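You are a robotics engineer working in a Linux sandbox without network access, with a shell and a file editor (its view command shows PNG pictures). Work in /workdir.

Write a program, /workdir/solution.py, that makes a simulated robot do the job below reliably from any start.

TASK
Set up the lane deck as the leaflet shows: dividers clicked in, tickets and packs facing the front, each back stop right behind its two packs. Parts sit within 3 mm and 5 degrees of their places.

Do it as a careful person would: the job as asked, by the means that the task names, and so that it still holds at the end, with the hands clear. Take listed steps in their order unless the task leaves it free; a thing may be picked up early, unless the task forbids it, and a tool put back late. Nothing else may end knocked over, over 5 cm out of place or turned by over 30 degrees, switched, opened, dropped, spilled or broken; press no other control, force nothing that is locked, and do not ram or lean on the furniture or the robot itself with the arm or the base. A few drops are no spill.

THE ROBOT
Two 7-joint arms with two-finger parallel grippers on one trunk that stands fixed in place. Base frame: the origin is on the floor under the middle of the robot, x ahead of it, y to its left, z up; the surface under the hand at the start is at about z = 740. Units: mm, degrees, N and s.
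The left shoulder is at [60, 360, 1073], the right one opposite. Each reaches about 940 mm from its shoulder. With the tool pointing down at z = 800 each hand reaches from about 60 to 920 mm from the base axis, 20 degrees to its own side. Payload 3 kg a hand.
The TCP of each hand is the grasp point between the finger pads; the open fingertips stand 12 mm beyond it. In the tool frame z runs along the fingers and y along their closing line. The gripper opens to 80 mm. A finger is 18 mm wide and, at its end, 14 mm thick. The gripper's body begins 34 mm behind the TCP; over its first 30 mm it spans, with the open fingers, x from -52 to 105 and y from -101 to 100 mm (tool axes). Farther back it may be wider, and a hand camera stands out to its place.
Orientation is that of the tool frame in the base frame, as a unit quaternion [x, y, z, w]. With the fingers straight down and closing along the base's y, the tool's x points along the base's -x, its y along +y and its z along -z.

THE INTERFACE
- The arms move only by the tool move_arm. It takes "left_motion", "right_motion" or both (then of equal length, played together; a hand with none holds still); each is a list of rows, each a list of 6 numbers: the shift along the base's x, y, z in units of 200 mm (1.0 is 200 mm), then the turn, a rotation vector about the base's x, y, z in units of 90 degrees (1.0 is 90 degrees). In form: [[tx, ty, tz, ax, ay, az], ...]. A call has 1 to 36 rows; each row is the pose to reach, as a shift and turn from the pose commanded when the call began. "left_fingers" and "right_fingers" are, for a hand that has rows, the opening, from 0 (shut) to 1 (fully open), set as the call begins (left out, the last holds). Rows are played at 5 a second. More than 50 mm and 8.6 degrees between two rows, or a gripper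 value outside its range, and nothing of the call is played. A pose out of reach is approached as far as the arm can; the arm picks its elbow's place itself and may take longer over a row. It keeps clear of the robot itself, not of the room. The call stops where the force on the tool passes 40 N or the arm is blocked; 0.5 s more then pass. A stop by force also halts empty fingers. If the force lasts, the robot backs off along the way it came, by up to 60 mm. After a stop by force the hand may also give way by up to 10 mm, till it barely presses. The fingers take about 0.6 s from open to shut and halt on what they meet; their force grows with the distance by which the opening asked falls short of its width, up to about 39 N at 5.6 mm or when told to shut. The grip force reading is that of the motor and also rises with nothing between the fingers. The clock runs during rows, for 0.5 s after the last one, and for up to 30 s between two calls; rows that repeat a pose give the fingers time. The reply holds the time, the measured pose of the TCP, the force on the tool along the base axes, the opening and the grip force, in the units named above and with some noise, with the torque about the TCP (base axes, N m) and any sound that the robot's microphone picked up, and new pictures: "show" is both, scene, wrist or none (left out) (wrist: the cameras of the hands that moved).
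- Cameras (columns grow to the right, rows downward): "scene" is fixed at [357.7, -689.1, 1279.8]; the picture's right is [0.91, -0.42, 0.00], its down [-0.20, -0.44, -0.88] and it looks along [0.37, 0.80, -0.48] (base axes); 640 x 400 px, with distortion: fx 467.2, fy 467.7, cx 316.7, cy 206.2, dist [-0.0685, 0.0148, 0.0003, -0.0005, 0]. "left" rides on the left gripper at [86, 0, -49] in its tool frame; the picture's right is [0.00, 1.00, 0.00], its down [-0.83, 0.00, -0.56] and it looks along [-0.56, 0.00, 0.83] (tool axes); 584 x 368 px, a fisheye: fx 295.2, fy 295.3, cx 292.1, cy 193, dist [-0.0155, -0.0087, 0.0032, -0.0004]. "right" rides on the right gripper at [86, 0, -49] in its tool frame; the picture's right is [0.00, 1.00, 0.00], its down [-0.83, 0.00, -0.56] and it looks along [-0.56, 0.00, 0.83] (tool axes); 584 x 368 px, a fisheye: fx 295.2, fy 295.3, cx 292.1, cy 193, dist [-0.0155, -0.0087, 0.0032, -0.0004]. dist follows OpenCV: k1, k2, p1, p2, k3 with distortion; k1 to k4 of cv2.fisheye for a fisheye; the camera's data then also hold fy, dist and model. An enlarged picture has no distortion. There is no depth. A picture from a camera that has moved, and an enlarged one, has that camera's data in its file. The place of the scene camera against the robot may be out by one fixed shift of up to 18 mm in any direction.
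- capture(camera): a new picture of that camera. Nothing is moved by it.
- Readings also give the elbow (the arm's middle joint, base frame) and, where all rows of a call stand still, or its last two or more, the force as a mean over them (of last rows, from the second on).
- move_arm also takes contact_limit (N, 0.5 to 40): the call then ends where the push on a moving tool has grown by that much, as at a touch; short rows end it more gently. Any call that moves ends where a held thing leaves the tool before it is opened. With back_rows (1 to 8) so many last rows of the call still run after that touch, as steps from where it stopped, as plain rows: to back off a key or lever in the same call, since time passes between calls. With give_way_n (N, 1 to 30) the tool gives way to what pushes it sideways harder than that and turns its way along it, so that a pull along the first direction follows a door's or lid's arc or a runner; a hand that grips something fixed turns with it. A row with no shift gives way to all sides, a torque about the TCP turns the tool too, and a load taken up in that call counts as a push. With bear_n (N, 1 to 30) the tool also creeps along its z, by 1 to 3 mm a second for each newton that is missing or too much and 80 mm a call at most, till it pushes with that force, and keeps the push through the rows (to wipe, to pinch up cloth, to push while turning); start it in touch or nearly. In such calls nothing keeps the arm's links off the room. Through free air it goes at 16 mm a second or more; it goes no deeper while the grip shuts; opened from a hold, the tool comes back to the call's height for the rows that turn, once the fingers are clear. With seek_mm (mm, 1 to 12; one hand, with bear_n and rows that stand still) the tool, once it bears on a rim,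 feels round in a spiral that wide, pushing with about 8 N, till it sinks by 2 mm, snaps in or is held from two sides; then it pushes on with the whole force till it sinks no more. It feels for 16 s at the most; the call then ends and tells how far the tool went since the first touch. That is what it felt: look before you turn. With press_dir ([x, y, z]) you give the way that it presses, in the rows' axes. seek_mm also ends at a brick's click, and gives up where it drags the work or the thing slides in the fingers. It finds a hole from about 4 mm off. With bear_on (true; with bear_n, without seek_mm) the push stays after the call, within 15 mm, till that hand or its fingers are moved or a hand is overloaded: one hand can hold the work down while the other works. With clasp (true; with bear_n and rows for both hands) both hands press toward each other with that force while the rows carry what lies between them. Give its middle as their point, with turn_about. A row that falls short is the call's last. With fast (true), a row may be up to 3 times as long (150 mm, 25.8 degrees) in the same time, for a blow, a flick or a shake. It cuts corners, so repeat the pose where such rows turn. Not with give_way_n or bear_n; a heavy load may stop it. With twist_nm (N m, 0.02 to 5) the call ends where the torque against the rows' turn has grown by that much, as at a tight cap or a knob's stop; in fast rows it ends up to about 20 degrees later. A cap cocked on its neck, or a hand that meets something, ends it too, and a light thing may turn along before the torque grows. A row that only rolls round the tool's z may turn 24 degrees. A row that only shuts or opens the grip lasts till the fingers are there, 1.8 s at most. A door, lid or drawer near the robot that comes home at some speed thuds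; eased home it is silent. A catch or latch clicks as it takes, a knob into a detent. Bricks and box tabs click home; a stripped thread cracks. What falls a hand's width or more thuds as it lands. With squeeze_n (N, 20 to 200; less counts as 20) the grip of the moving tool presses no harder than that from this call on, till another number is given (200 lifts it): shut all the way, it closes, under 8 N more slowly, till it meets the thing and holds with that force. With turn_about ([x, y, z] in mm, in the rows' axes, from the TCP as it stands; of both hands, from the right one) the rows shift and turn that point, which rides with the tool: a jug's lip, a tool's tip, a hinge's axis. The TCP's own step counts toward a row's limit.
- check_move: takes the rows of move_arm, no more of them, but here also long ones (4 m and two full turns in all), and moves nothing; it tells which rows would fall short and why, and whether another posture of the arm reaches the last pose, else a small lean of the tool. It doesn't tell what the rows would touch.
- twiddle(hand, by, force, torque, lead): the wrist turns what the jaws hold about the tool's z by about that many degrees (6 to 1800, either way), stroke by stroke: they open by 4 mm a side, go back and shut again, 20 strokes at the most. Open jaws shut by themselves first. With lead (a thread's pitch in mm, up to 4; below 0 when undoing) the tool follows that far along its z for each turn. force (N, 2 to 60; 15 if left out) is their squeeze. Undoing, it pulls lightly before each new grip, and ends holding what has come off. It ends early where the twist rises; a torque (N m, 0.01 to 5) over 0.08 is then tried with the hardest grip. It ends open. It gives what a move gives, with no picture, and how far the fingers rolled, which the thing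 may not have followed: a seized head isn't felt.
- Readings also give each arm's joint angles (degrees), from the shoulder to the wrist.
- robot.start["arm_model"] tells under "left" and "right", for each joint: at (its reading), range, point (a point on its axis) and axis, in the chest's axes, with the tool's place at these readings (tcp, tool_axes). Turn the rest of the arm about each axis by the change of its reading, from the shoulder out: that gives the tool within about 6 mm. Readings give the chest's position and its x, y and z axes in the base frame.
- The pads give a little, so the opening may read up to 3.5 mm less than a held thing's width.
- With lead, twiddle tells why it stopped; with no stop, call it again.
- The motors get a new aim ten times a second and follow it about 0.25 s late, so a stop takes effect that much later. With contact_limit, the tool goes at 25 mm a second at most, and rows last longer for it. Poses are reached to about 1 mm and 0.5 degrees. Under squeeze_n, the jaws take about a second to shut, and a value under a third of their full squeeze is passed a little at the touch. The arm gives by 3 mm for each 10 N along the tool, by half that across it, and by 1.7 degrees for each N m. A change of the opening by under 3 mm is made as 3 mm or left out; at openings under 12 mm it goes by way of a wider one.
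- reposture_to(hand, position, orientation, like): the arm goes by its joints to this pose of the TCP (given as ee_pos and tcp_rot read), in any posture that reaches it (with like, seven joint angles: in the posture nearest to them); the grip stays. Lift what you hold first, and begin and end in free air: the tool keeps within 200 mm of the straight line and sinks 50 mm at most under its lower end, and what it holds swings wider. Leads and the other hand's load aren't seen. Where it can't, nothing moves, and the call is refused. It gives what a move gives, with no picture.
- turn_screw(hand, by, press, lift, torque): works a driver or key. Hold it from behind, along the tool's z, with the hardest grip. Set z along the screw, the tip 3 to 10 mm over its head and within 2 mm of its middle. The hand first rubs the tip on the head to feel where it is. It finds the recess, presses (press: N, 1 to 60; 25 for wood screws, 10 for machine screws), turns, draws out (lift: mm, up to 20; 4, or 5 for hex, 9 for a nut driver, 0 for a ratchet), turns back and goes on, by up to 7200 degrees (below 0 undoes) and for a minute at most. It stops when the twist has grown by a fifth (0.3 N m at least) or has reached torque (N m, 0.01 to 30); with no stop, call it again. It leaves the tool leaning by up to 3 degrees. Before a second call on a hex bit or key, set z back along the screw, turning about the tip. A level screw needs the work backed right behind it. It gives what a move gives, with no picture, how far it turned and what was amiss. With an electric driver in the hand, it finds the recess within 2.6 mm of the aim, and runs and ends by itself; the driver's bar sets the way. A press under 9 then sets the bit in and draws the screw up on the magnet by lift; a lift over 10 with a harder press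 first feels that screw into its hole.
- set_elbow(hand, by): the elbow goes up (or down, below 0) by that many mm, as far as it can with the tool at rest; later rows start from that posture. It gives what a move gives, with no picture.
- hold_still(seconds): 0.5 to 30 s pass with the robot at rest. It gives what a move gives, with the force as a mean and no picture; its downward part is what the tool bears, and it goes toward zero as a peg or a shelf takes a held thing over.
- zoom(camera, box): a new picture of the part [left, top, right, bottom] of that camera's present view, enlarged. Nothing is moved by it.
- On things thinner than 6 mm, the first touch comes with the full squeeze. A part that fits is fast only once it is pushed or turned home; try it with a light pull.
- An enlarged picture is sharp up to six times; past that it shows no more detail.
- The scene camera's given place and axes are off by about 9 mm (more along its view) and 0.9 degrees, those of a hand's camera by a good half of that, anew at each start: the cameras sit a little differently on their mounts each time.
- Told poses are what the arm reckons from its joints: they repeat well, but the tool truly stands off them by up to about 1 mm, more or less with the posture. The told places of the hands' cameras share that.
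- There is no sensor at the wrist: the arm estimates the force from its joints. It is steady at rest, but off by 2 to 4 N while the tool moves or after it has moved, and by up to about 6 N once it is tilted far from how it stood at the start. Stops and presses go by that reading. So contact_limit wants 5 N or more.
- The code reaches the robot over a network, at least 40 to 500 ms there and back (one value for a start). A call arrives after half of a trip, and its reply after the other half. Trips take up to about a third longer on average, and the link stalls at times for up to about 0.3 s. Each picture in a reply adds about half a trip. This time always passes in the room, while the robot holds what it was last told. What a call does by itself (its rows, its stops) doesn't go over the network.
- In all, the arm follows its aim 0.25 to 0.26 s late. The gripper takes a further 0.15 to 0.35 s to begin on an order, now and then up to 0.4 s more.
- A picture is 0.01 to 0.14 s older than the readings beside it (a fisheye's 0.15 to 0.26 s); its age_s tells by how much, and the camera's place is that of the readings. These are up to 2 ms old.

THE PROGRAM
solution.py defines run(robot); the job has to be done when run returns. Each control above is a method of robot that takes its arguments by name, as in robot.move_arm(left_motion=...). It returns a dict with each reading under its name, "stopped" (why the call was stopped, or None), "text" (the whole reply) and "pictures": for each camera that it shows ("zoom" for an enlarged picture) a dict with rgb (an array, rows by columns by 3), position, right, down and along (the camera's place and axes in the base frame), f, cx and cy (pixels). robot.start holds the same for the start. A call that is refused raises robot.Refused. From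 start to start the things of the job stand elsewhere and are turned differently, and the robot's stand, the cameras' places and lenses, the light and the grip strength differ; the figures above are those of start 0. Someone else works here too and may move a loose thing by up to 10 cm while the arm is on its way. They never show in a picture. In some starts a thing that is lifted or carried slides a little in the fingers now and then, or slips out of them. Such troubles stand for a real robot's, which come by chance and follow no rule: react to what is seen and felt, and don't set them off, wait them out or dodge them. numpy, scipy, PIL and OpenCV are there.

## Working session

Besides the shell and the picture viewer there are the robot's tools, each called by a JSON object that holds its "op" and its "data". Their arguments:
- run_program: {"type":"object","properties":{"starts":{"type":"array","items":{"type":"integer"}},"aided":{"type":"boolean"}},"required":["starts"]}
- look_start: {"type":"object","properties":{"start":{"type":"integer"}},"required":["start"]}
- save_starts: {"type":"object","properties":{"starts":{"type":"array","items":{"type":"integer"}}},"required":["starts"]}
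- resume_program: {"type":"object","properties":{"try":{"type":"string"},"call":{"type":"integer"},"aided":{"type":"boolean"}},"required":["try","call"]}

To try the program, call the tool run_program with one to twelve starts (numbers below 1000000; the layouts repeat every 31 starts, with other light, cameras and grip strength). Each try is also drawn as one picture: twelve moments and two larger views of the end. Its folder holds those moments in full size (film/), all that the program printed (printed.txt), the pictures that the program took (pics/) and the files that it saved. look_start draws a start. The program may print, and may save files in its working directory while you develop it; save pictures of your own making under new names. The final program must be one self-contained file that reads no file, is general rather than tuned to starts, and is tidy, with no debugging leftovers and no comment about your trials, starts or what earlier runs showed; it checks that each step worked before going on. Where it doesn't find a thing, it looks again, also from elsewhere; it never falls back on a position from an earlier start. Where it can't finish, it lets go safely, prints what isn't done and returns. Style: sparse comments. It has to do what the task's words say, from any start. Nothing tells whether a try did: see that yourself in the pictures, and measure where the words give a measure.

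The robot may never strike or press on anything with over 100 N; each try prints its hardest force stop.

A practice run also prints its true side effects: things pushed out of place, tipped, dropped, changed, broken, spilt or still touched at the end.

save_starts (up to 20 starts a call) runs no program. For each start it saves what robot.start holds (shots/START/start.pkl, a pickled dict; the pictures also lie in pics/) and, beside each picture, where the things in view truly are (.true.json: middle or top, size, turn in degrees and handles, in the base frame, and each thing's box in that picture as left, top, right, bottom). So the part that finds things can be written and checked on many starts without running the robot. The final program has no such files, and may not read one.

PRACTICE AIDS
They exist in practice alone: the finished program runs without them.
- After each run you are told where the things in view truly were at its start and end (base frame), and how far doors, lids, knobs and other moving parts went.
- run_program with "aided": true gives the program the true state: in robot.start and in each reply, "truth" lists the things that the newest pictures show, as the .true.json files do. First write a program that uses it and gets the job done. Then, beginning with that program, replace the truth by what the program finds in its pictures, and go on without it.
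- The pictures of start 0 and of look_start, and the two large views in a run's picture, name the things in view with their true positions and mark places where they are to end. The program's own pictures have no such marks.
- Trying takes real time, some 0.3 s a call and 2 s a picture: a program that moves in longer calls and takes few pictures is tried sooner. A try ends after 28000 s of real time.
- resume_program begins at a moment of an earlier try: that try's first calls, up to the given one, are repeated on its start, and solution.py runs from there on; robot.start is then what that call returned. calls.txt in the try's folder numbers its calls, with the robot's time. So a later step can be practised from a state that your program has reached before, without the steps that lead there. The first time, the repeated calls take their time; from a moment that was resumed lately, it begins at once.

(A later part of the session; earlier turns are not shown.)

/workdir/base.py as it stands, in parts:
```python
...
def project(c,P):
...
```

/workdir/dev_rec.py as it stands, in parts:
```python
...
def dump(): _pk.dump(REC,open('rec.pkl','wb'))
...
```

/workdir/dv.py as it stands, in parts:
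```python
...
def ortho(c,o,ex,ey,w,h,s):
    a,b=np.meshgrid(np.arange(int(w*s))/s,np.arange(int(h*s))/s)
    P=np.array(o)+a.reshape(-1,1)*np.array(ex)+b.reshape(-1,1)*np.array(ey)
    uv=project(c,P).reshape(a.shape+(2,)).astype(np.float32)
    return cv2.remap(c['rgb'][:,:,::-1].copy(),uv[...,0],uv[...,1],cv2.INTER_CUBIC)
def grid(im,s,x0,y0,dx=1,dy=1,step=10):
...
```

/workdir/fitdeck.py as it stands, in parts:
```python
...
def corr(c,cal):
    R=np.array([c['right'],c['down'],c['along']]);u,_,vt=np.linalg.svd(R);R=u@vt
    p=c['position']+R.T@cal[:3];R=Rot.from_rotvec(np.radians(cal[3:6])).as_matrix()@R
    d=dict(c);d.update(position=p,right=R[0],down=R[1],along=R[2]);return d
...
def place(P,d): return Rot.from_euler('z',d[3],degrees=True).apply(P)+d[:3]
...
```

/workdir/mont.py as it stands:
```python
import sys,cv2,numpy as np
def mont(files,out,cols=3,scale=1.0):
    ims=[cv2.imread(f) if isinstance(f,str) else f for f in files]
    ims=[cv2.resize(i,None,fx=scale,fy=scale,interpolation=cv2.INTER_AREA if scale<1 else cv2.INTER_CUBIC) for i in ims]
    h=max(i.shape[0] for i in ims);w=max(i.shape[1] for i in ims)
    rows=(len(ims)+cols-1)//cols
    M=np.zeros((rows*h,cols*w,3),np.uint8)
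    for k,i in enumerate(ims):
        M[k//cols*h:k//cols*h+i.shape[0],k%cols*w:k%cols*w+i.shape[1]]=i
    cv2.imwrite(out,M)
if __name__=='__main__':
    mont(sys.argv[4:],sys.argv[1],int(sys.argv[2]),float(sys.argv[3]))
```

View /workdir/v/a.png

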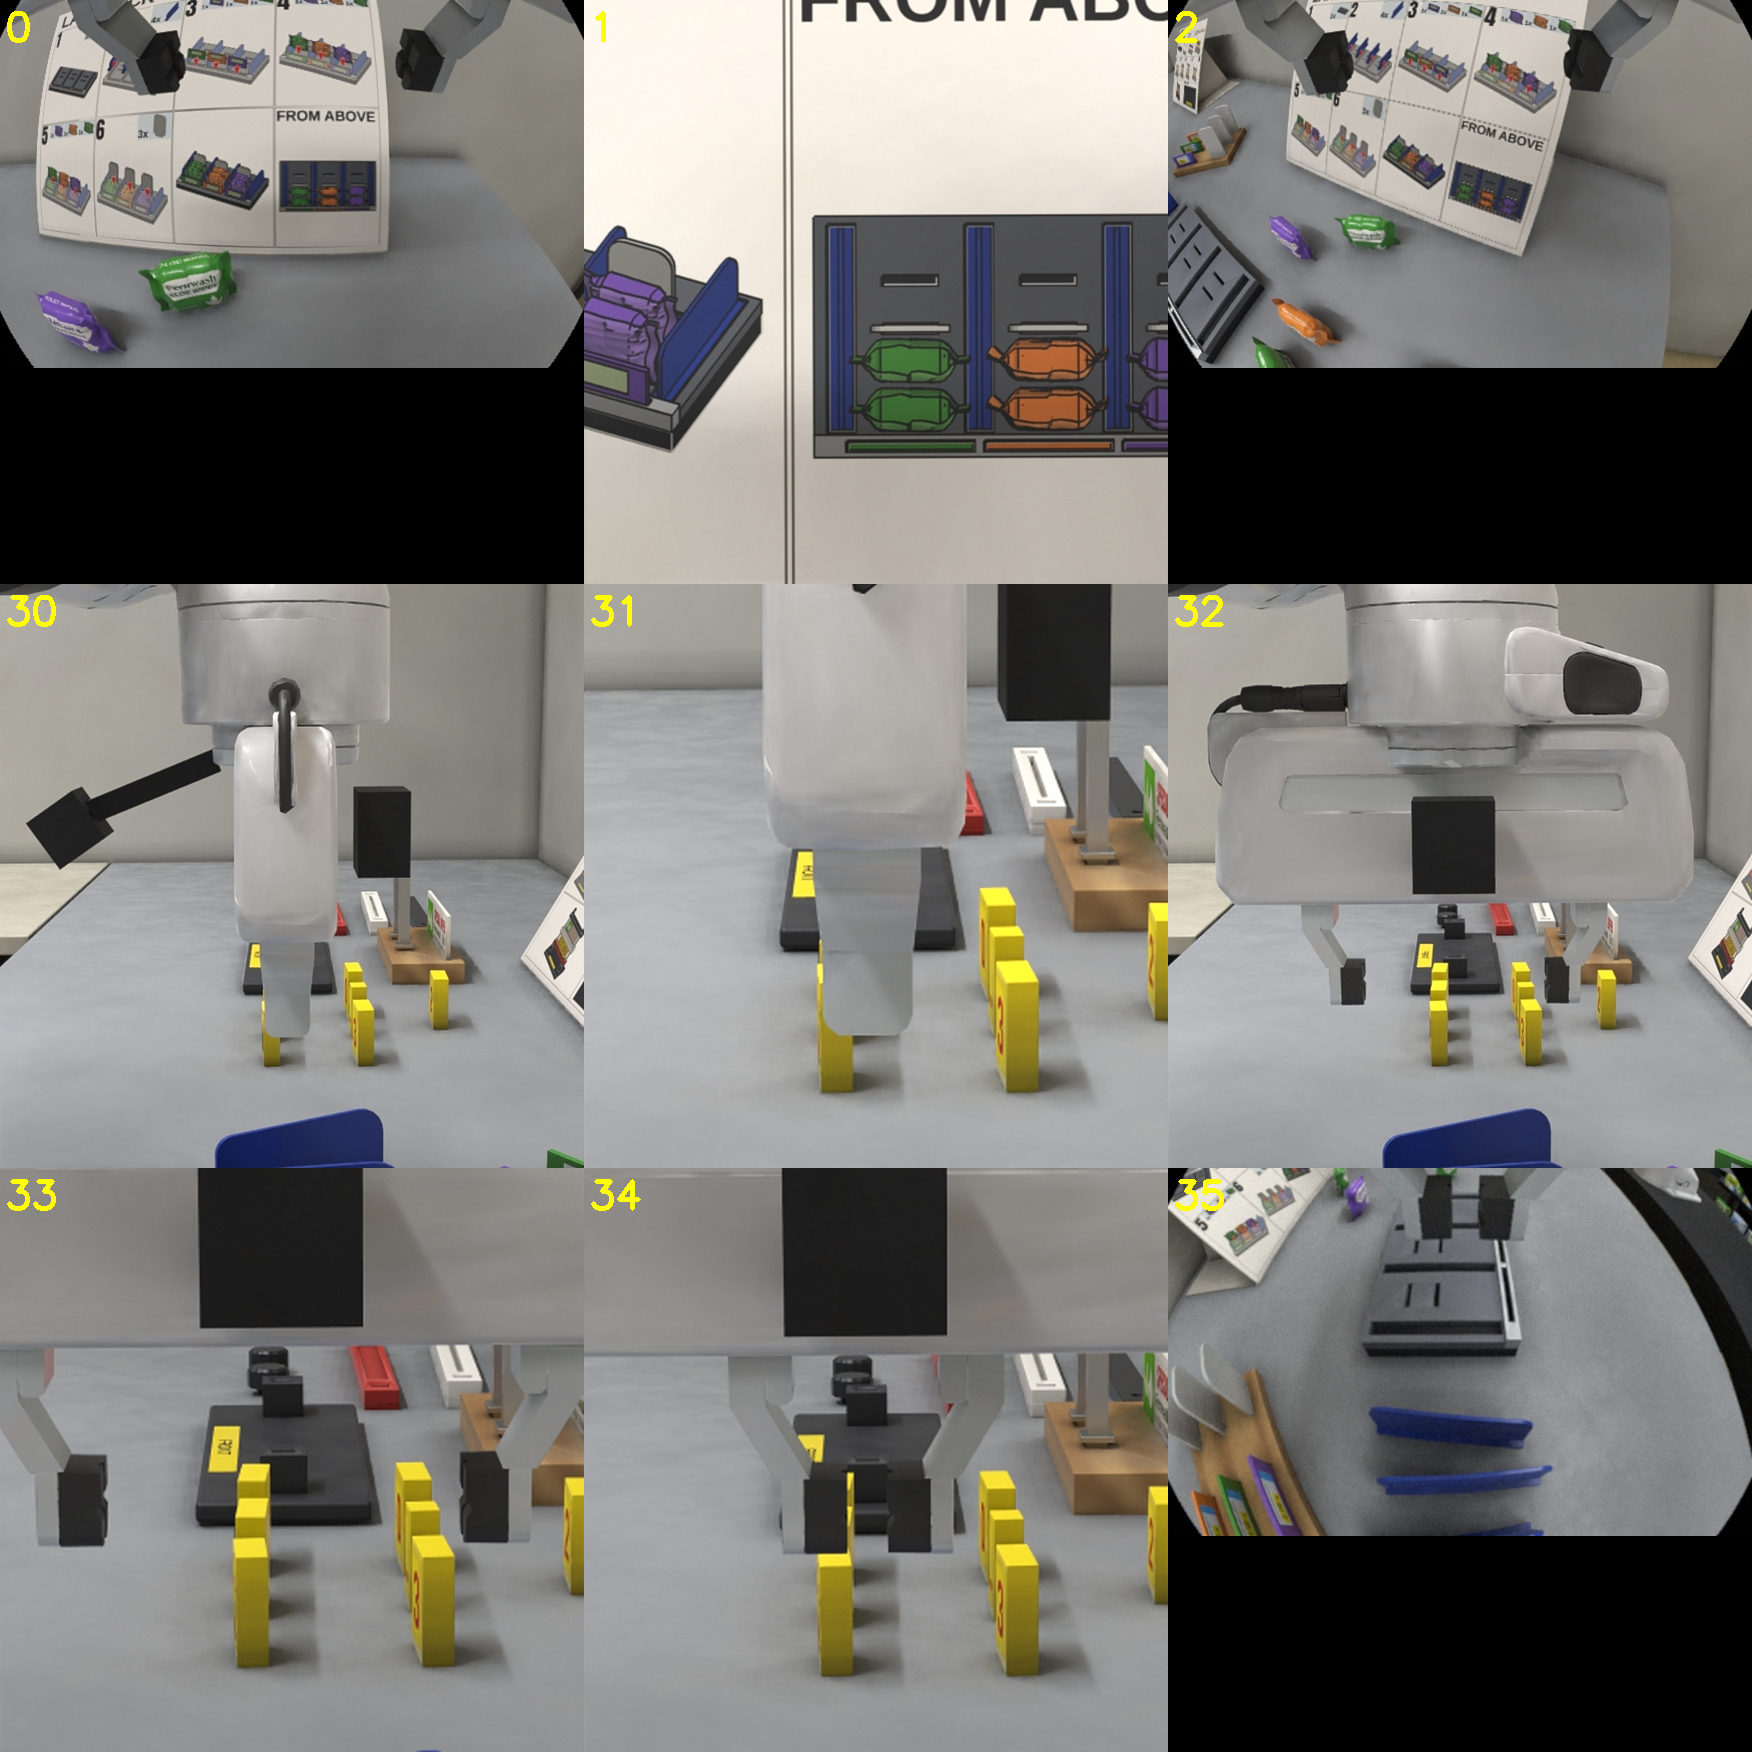

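```bash
cd /workdir; python3 - <<'E'
from fitdeck import *
from mont import mont
R1=pickle.load(open('rec1.pkl','rb'))
im=cv2.rotate(R1[1]['pic']['rgb'][:,:,::-1].copy(),cv2.ROTATE_180)
big=cv2.resize(im[200:470,220:584],None,fx=2.5,fy=2.5,interpolation=cv2.INTER_CUBIC)
big=cv2.convertScaleAbs(big,alpha=1.6)
f=im.astype(int)
for name,m,x0,x1 in (('g',(f[...,1]-f[...,2]>15)&(f[...,1]-f[...,0]>15),280,370),('o',f[...,2]-f[...,0]>45,420,510)):
    p=m[:,x0:x1].sum(1)>8
    print(name,np.nonzero(np.diff(p.astype(int)))[0]+.5)
    p=m[335:435].sum(0)>0; print(' cols',np.nonzero(np.diff(p.astype(int)))[0]+.5)
print(f[270:340,465].mean(1).astype(int))
print(f[430:465,465].mean(1).astype(int),f[210:230,465].mean(1).astype(int))
R=pickle.load(open('rec0.pkl','rb'));x=pickle.load(open('deckfit.pkl','rb'))
def C(i): return corr(R[i]['zoom'],x[4:10] if R[i]['side']=='right' else x[10:16])
def o(i,c,yaw,org,ex,ey,w,h,s):
    d=np.r_[c,yaw]
    return cv2.convertScaleAbs(ortho(C(i),place(np.array(org,float),d),place(np.array(ex,float),d)-d[:3],place(np.array(ey,float),d)-d[:3],w,h,s),alpha=1.4)
s=6.5
ims=[big,grid(o(63,[608,427,740],28,[70,2,80],[-1,0,0],[0,0,-1],140,100,s),s,70,80,-1,-1,5),
grid(o(51,[807,252,740],36,[-2,70,100],[0,-1,0],[0,0,-1],140,100,s),s,70,100,-1,-1,5),
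grid(o(47,[807.2,320,756],36,[70,110,0],[0,-1,0],[-1,0,0],220,150,4.1),4.1,110,70,-1,-1,10)]
mont(ims,'v/a.png',2)
E
```

```text
g [339.5 380.5 388.5 429.5 442.5 448.5]
 cols [269.5 276.5 282.5 368.5 375.5 381.5]
o [340.5 378.5 389.5 427.5 442.5 448.5]
 cols [404.5 416.5 420.5 508.5]
[ 78  78  76  58  44  42  42  44  45  44  45  41  71 130 122  59  58  79  79  79  78  80  78  77  78  78  77  78  78  77  78  76  77  77  77  78  76  76  77  78  78  77
  77  77  77  78  78  79  77  78  76  56  42  38  62 125 167 161 165 156 100  51  54  48  54  77  75  52  43  51]
[ 40  57  62  41  45  85 112 108  72  39  30  42  87 103  90  87  93  80  49  41  44  42  75 107 111  84  40  89 166 183 180 180 180 181 180] [219 217 220 206 103  41  70  82  81  81  82  80  81  80  80  80  80  81  80  78]
```

View /workdir/v/a.png

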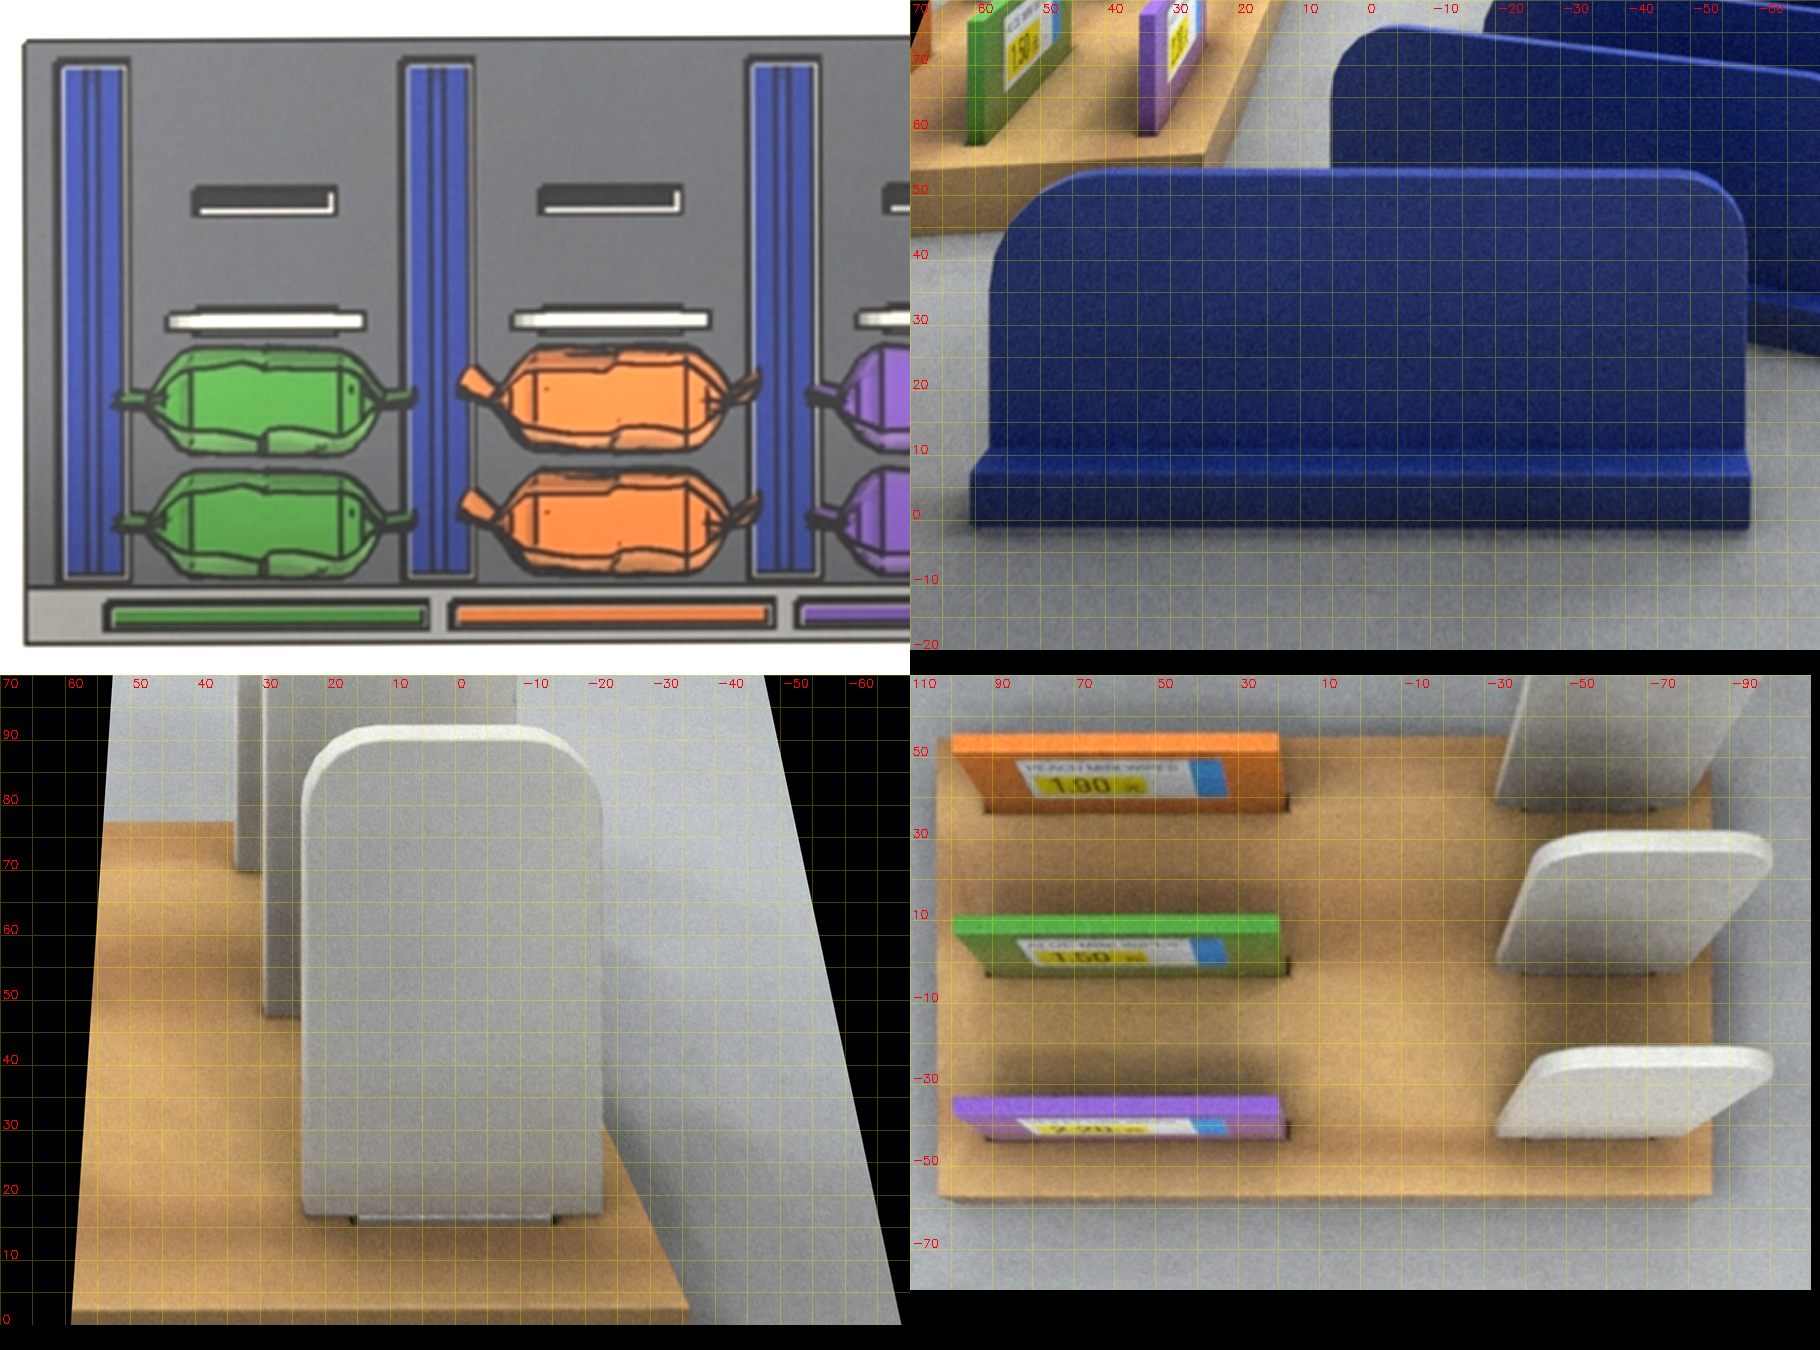

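```bash
cd /workdir; cat > hull.py <<'E'
from fitdeck import *
from mont import mont
R=pickle.load(open('rec1.pkl','rb'));x=pickle.load(open('deckfit.pkl','rb'))
truth={'peach':[478,-200,740,-54],'violet':[697,-318,740,-85],'aloe':[624,-177,740,-116]}
hue={'peach':22,'violet':272,'aloe':115}
g=np.stack(np.meshgrid(np.arange(-42,42.1,.5),np.arange(-20,20.1,.5),np.arange(0,62,.5),indexing='ij'),-1)
out={};ims=[]
for n,d in truth.items():
    P=place(g.reshape(-1,3),np.array(d,float));bad=np.zeros(len(P),int)
    for r in R:
        if r['tag']!=n: continue
        c=corr(r['pic'],x[4:10]);hsv=cv2.cvtColor(cv2.GaussianBlur(c['rgb'],(0,0),1).astype(np.float32)/255,cv2.COLOR_RGB2HSV)
        m=(hsv[...,1]>.3)&(hsv[...,2]>.08)
        own=m&(abs((hsv[...,0]-hue[n]+180)%360-180)<25)
        own=cv2.morphologyEx(own.astype(np.uint8),cv2.MORPH_CLOSE,cv2.getStructuringElement(cv2.MORPH_ELLIPSE,(9,9)))
        near=cv2.dilate(own,np.ones((61,61)))>0
        white=(hsv[...,2]>np.median(hsv[...,2][~near])*1.25)&near
        m=(m|white|(own>0)).astype(np.uint8)
        m=cv2.morphologyEx(m,cv2.MORPH_CLOSE,np.ones((7,7)))
        cs,_=cv2.findContours(m,cv2.RETR_EXTERNAL,cv2.CHAIN_APPROX_NONE);cv2.drawContours(m,cs,-1,1,-1)
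        uv=project(c,P).round().astype(int);ok=((uv>=0)&(uv<584)).all(1)
        bad[ok]+=m[uv[ok,1],uv[ok,0]]==0
        ims.append(cv2.resize(c['rgb'][:,:,::-1]*(0.4+0.6*m[...,None]),(200,200)).astype(np.uint8))
    V=(bad==0).reshape(g.shape[:3]);out[n]=V
    p=g[V];print(n,p.min(0),p.max(0),p.mean(0))
    for z in (1,4,8,16,28,40,48,52,55):
        q=p[p[:,2]==z]
        if len(q)==0: continue
        print('  z',z,'x',q[:,0].min(),q[:,0].max(),' y@x:',' '.join('%d:[%.1f %.1f]'%(xx,q[q[:,0]==xx,1].min(),q[q[:,0]==xx,1].max()) for xx in (-33,-28,-22,-12,0,12,22,28,33) if (q[:,0]==xx).any()))
pickle.dump((g,out),open('hulls.pkl','wb'))
mont(ims,'v/a.png',9)
E
python3 hull.py
```

```text
peach [-34.  -14.5   0. ] [35.  12.  58.5] [ 3.31  0.42 30.62]
  z 1 x -20.0 26.0  y@x: -12:[-6.5 -1.5] 0:[-3.5 -2.5] 12:[-4.5 4.5] 22:[-1.5 1.5]
  z 4 x -23.0 34.0  y@x: -22:[-5.0 -4.5] -12:[-8.0 -3.0] 0:[-8.0 2.0] 12:[-7.0 5.5] 22:[-5.0 5.0] 28:[2.5 2.5] 33:[5.0 5.0]
  z 8 x -24.5 34.0  y@x: -22:[-6.5 -4.5] -12:[-11.5 -4.5] 0:[-10.5 6.0] 12:[-7.5 9.0] 22:[-3.0 8.0] 28:[-0.5 3.0] 33:[3.5 5.5]
  z 16 x -31.0 34.0  y@x: -28:[-1.0 5.5] -22:[-8.5 4.0] -12:[-12.5 4.5] 0:[-12.0 8.0] 12:[-9.5 11.5] 22:[-10.0 9.0] 28:[-2.5 4.5] 33:[2.0 3.0]
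  z 28 x -32.0 33.0  y@x: -28:[-1.0 6.5] -22:[0.5 6.0] -12:[-13.5 10.5] 0:[-14.0 11.5] 12:[0.0 11.0] 22:[-9.5 9.5] 28:[-4.5 4.5] 33:[1.0 2.0]
  z 40 x -31.0 34.0  y@x: -28:[-1.5 4.5] -22:[-5.5 6.5] -12:[-6.5 10.0] 0:[-10.0 9.5] 12:[-12.0 11.5] 22:[-6.5 9.0] 28:[-3.0 3.0] 33:[1.0 2.5]
  z 48 x -33.5 34.0  y@x: -33:[3.5 4.5] -28:[-0.5 2.5] -22:[-6.5 5.5] -12:[-10.0 8.5] 0:[-10.5 9.0] 12:[-10.5 10.0] 22:[-8.5 6.5] 28:[-3.0 1.5] 33:[2.0 2.5]
  z 52 x -34.0 34.5  y@x: -33:[0.5 1.5] -28:[-1.0 0.5] -12:[-8.0 6.0] 0:[-8.0 7.0] 12:[-7.5 8.0] 22:[-4.5 2.0] 28:[-2.0 0.5] 33:[2.0 3.0]
  z 55 x -15.0 34.0  y@x: -12:[-3.5 1.5] 0:[-5.0 2.5] 12:[-3.5 3.5] 28:[-1.5 -1.5] 33:[2.0 2.5]
violet [-34.  -12.5   0. ] [34.5 11.  58. ] [ 0.56  0.16 32.39]
  z 1 x -5.5 17.0  y@x: 0:[-5.0 1.0] 12:[3.0 4.0]
  z 4 x -26.5 31.0  y@x: 0:[-8.0 2.0] 12:[2.5 7.5] 22:[1.5 5.0] 28:[2.0 2.0]
  z 8 x -29.0 31.5  y@x: -28:[0.5 0.5] 0:[-9.5 3.5] 12:[3.0 8.5] 22:[-6.0 7.5] 28:[-0.5 3.5]
  z 16 x -33.0 32.5  y@x: -33:[-2.0 -0.5] -28:[-2.5 3.0] -22:[-8.0 0.0] -12:[-11.0 0.0] 0:[-1.0 7.0] 12:[-8.0 10.0] 22:[-7.0 8.0] 28:[-1.0 4.5]
  z 28 x -32.0 32.0  y@x: -28:[-7.0 4.0] -22:[-10.5 7.0] -12:[-10.5 9.5] 0:[-10.5 8.5] 12:[-10.0 9.0] 22:[-8.0 7.0] 28:[-3.5 3.0]
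  z 40 x -32.0 33.0  y@x: -28:[-1.5 5.0] -22:[-6.0 7.5] -12:[-12.5 10.5] 0:[-12.0 9.5] 12:[-10.5 9.0] 22:[-4.5 7.0] 28:[-3.0 2.0] 33:[1.0 1.0]
  z 48 x -34.0 32.5  y@x: -33:[0.0 1.0] -28:[-3.0 2.0] -22:[-8.0 7.0] -12:[-11.0 10.5] 0:[-11.0 10.5] 12:[-10.5 10.0] 22:[-6.0 7.5] 28:[-2.0 2.0]
  z 52 x -33.5 32.5  y@x: -33:[0.5 0.5] -28:[-1.5 1.5] -22:[-2.0 1.5] -12:[-9.0 8.0] 0:[-9.0 8.0] 12:[-8.5 7.5] 22:[-1.0 1.0] 28:[-1.5 0.0]
  z 55 x -32.0 19.5  y@x: -28:[-1.0 0.0] -12:[-4.0 4.5] 0:[-4.0 4.5] 12:[-4.0 4.0]
aloe [-34.5 -14.    0. ] [34.5 12.  58. ] [-0.11 -0.02 33.93]
  z 1 x -17.0 22.5  y@x: -12:[-3.5 -2.5] 0:[-1.5 4.5] 12:[-0.5 5.5] 22:[0.5 0.5]
  z 4 x -21.0 31.5  y@x: -12:[-5.0 -1.0] 0:[-3.0 5.0] 12:[-1.5 5.0] 22:[-2.5 3.5]
  z 8 x -31.5 32.5  y@x: -22:[-1.0 1.5] -12:[-7.0 1.5] 0:[-5.5 4.5] 12:[-3.0 2.0] 22:[-3.5 1.5]
  z 16 x -31.0 25.0  y@x: -28:[-2.0 4.5] -22:[-4.0 6.0] -12:[-10.5 6.0] 0:[-10.5 -4.0] 12:[-6.5 7.5] 22:[-7.5 7.5]
  z 28 x -30.5 32.5  y@x: -28:[-6.0 2.5] -22:[-8.0 2.0] -12:[-13.5 11.5] 0:[-13.5 11.5] 12:[-13.5 11.0] 22:[1.0 7.5] 28:[-1.5 3.0]
  z 40 x -31.0 33.5  y@x: -28:[-5.0 3.5] -22:[-5.0 7.0] -12:[-5.5 11.5] 0:[-9.0 11.0] 12:[-12.5 11.0] 22:[-8.5 8.5] 28:[-1.5 1.5] 33:[1.5 1.5]
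  z 48 x -32.0 31.5  y@x: -28:[-2.5 2.0] -22:[-7.0 7.0] -12:[-10.5 10.5] 0:[-10.5 11.0] 12:[-11.5 9.5] 22:[-6.0 6.5] 28:[-2.0 2.5]
  z 52 x -34.0 33.5  y@x: -33:[-0.5 0.5] -28:[-1.5 0.5] -22:[-1.5 1.5] -12:[-7.0 7.5] 0:[-8.0 7.0] 12:[-8.0 6.0] 22:[1.0 1.0] 28:[-1.0 0.0] 33:[0.0 0.5]
  z 55 x -34.5 17.5  y@x: -33:[-1.5 -1.0] -28:[-1.5 -1.5] -12:[-2.5 5.0] 0:[-2.5 3.5] 12:[-3.5 3.0]
```

View /workdir/v/a.png

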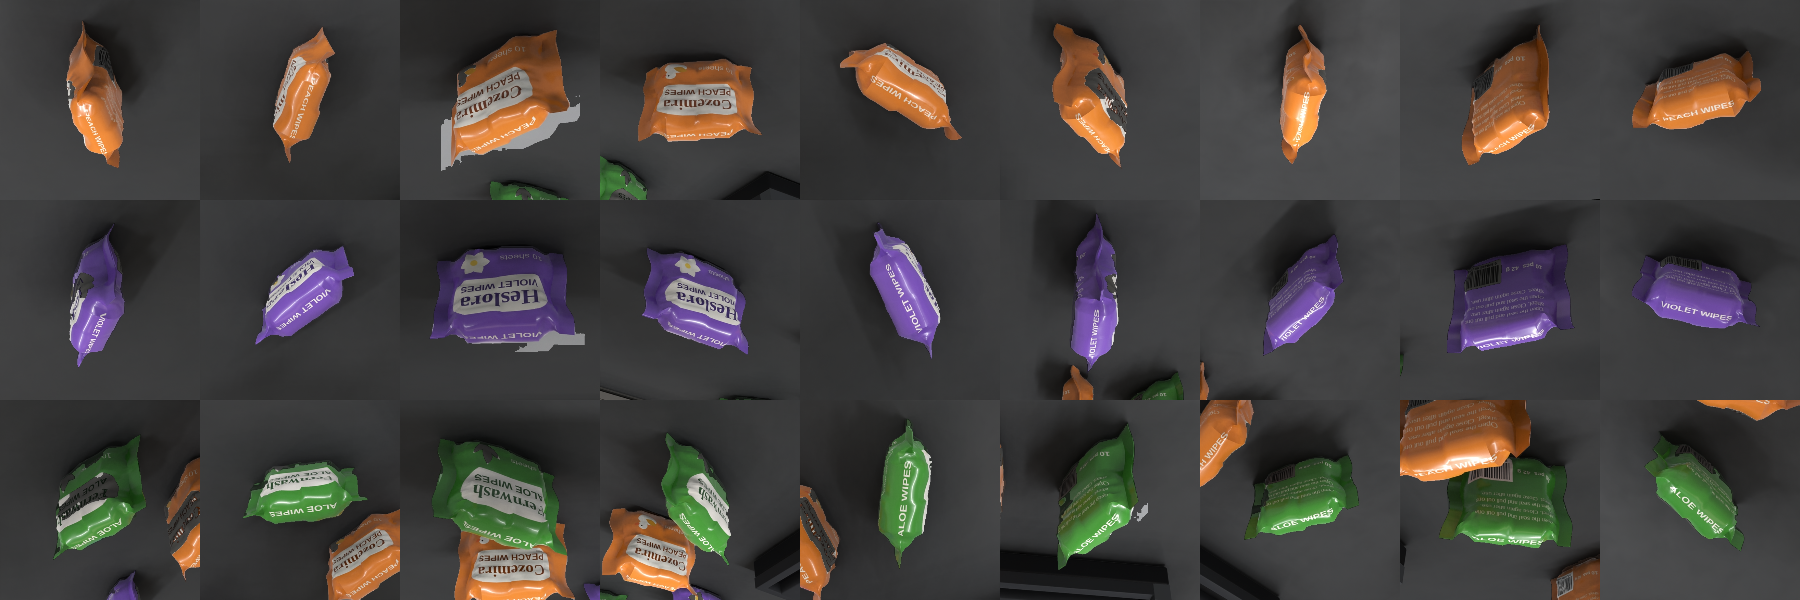

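```bash
cd /workdir; python3 - <<'E'
from dv import *
import json
import matplotlib
E
python3 - <<'E'
from dv import *
import json
D={}
for s in range(31):
    d=pickle.load(open(f'shots/{s}/start.pkl','rb'))
    for cam in ('left','right'):
        c=d['pictures'][cam];im=c['rgb'].astype(np.float32)
        t=np.median(im[20:220,120:460].reshape(-1,3),0);D.setdefault('table',[]).append(t)
        im=cv2.GaussianBlur(im,(0,0),.8)*(t.mean()/t)
        hsv=cv2.cvtColor(im/255,cv2.COLOR_RGB2HSV)
        for th in json.load(open(f'shots/{s}/pics/000_{cam}.true.json'))['things']:
            l,tp,r,b=th['box']
            if l<80 or r>500: continue
            n=th['name'];p=hsv[max(tp,0):b,max(l,0):r].reshape(-1,3)
            h0={'al':115,'pe':22,'vi':272,'la':228,'ba':32}[n[:2]]
            p=p[(abs((p[:,0]-h0+180)%360-180)<(22 if n[:2] in('vi','la') else 40))&(p[:,1]>.25)]
            if len(p)>30: D.setdefault(n,[]).append(np.r_[np.percentile(p[:,0],[5,50,95]),np.percentile(p[:,1],[20,50,90])*100,np.percentile(p[:,2]*255/t.mean(),[5,50,95])*100])
for k,v in D.items():
    v=np.array(v);print(k,len(v));print('  min',v.min(0).round(),'\n  med',np.median(v,0).round(),'\n  max',v.max(0).round())
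R=pickle.load(open('rec0.pkl','rb'))
for i in (47,53,56):
    im=cv2.GaussianBlur(R[i]['zoom']['rgb'].astype(np.float32),(0,0),1);t=np.median(im[500:].reshape(-1,3),0);hsv=cv2.cvtColor(im*(t.mean()/t)/255,cv2.COLOR_RGB2HSV).reshape(-1,3)
    p=hsv[(hsv[:,0]<45)&(hsv[:,1]>.25)];print(np.histogram2d(p[:,1],p[:,0],[[.25,.5,.6,.7,.8,1],range(14,42,2)])[0].astype(int))
E
```

```text
Traceback (most recent call last):
  File "<stdin>", line 3, in <module>
ModuleNotFoundError: No module named 'matplotlib'
Traceback (most recent call last):
  File "<stdin>", line 12, in <module>
KeyError: 'box'
```

```bash
cd /workdir; python3 - <<'E'
from dv import *
import json
D={}
for s in range(31):
    d=pickle.load(open(f'shots/{s}/start.pkl','rb'))
    for cam in ('left','right'):
        c=d['pictures'][cam];im=c['rgb'].astype(np.float32)
        t=np.median(im[20:220,120:460].reshape(-1,3),0);D.setdefault('table',[]).append(np.r_[t,t/t[1]*100])
        im=cv2.GaussianBlur(im,(0,0),.8)*(t.mean()/t)
        hsv=cv2.cvtColor(im/255,cv2.COLOR_RGB2HSV)
        for th in json.load(open(f'shots/{s}/pics/000_{cam}.true.json'))['things']:
            if 'box' not in th: continue
            l,tp,r,b=th['box']
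            if l<80 or r>500: continue
            n=th['name'];p=hsv[max(tp,0):b,max(l,0):r].reshape(-1,3)
            h0={'al':115,'pe':22,'vi':272,'la':228,'ba':32}[n[:2]]
            p=p[(abs((p[:,0]-h0+180)%360-180)<(22 if n[:2] in('vi','la') else 40))&(p[:,1]>.25)]
            if len(p)>30: D.setdefault(n,[]).append(np.r_[np.percentile(p[:,0],[5,50,95]),np.percentile(p[:,1],[20,50,90])*100,np.percentile(p[:,2]*255/t.mean(),[5,50,95])*100])
for k,v in D.items():
    v=np.array(v);print(k,len(v));print('  min',v.min(0).round(),' med',np.median(v,0).round(),' max',v.max(0).round())
R=pickle.load(open('rec0.pkl','rb'))
for i in (47,56):
    im=cv2.GaussianBlur(R[i]['zoom']['rgb'].astype(np.float32),(0,0),1);t=np.median(im[500:].reshape(-1,3),0);hsv=cv2.cvtColor(im*(t.mean()/t)/255,cv2.COLOR_RGB2HSV).reshape(-1,3)
    p=hsv[(hsv[:,0]<45)&(hsv[:,1]>.25)];print(np.histogram2d(p[:,1],p[:,0],[[.25,.5,.6,.7,.8,1],range(14,42,2)])[0].astype(int))
for r in R[::3]:
    t=np.median(r['zoom']['rgb'].reshape(-1,3),0);print((t/t[1]*100).round()[[0,2]],end='')
E
```

```text
table 62
  min [ 83.  86.  87.  91. 100.  91.]  med [124. 126. 130.  98. 100. 102.]  max [163. 164. 167. 105. 100. 112.]
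aloe price fence 30
  min [ 77.  91. 110.  34.  46.  58.  30.  49.  75.]  med [ 78.  95. 127.  42.  50.  63.  39.  62.  84.]  max [ 80. 101. 145.  50.  58.  72.  58.  78. 107.]
back stop 99
  min [20. 29. 32. 28. 34. 38. 39. 55. 62.]  med [30. 32. 34. 32. 41. 49. 67. 82. 96.]  max [ 34.  36.  54.  39.  47.  60.  93. 112. 142.]
peach price fence 31
  min [ 19.  24.  29.  33.  44.  69.  24.  69. 102.]  med [ 22.  25.  53.  43.  56.  77.  69.  92. 126.]  max [ 25.  29.  57.  51.  65.  83.  91. 115. 148.]
violet price fence 30
  min [253. 265. 285.  30.  37.  46.  35.  61.  85.]  med [259. 270. 289.  33.  41.  50.  52.  83. 101.]  max [264. 275. 291.  36.  43.  53.  65. 101. 123.]
lane divider 121
  min [226. 227. 227.  37.  47.  59.  25.  43.  72.]  med [228. 229. 231.  47.  58.  67.  49.  68.  98.]  max [229. 230. 233.  65.  69.  73.  97. 129. 134.]
aloe mini wipes pack 60
  min [ 88. 104. 109.  27.  29.  36.  36.  56.  70.]  med [104. 110. 114.  35.  45.  54.  55.  92. 131.]  max [111. 114. 120.  39.  52.  60.  93. 131. 169.]
peach mini wipes pack 55
  min [ 17.  22.  24.  36.  54.  65.  52.  86. 122.]  med [ 21.  25.  27.  42.  60.  72.  81. 132. 175.]  max [ 23.  27.  37.  52.  64.  76. 106. 183. 218.]
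violet mini wipes pack 60
  min [258. 262. 265.  32.  39.  48.  48.  79. 115.]  med [260. 264. 267.  35.  43.  51.  67. 107. 146.]  max [263. 268. 272.  40.  47.  55.  98. 148. 187.]
[[   83    78   120   298   275   191   646  5419 12081 19874  6958   372   101]
 [    0     1     4    32   190    48   139  3028  7955  1304   690   114    72]
 [    0     0     1    13   148   376   210    54     4     0     0     3     3]
 [    0     0     0     0   101  2664   168     3     0     0     0     0     0]
 [    0     0     0     0     0     0     0     0     0     0     0     0     0]]
[[   73   117   218   341   207   331  1038  5926 15292 15973  3081   463   140]
 [    1    10    14    76   195    23   122  1673  3248   565   531   118    36]
 [    0     0     1    37   288   181   139    37     3     0     0     0     0]
 [    0     0     0     3   272  2216   107     3     0     0     0     0     0]
 [    0     0     0     0   109  1787   135     0     0     0     0     0     0]]
[ 99. 103.][ 99. 102.][ 99. 104.][100. 103.][ 99. 104.][ 99. 102.][ 99. 102.][100. 103.][ 99. 103.][101.  97.][ 97. 104.][ 98. 100.][ 98. 105.][ 99. 101.][ 97. 104.][ 98. 103.][102.  98.][104.  95.][101. 101.][104.  99.][102.  98.][100.  98.][102. 101.][101. 101.]
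```

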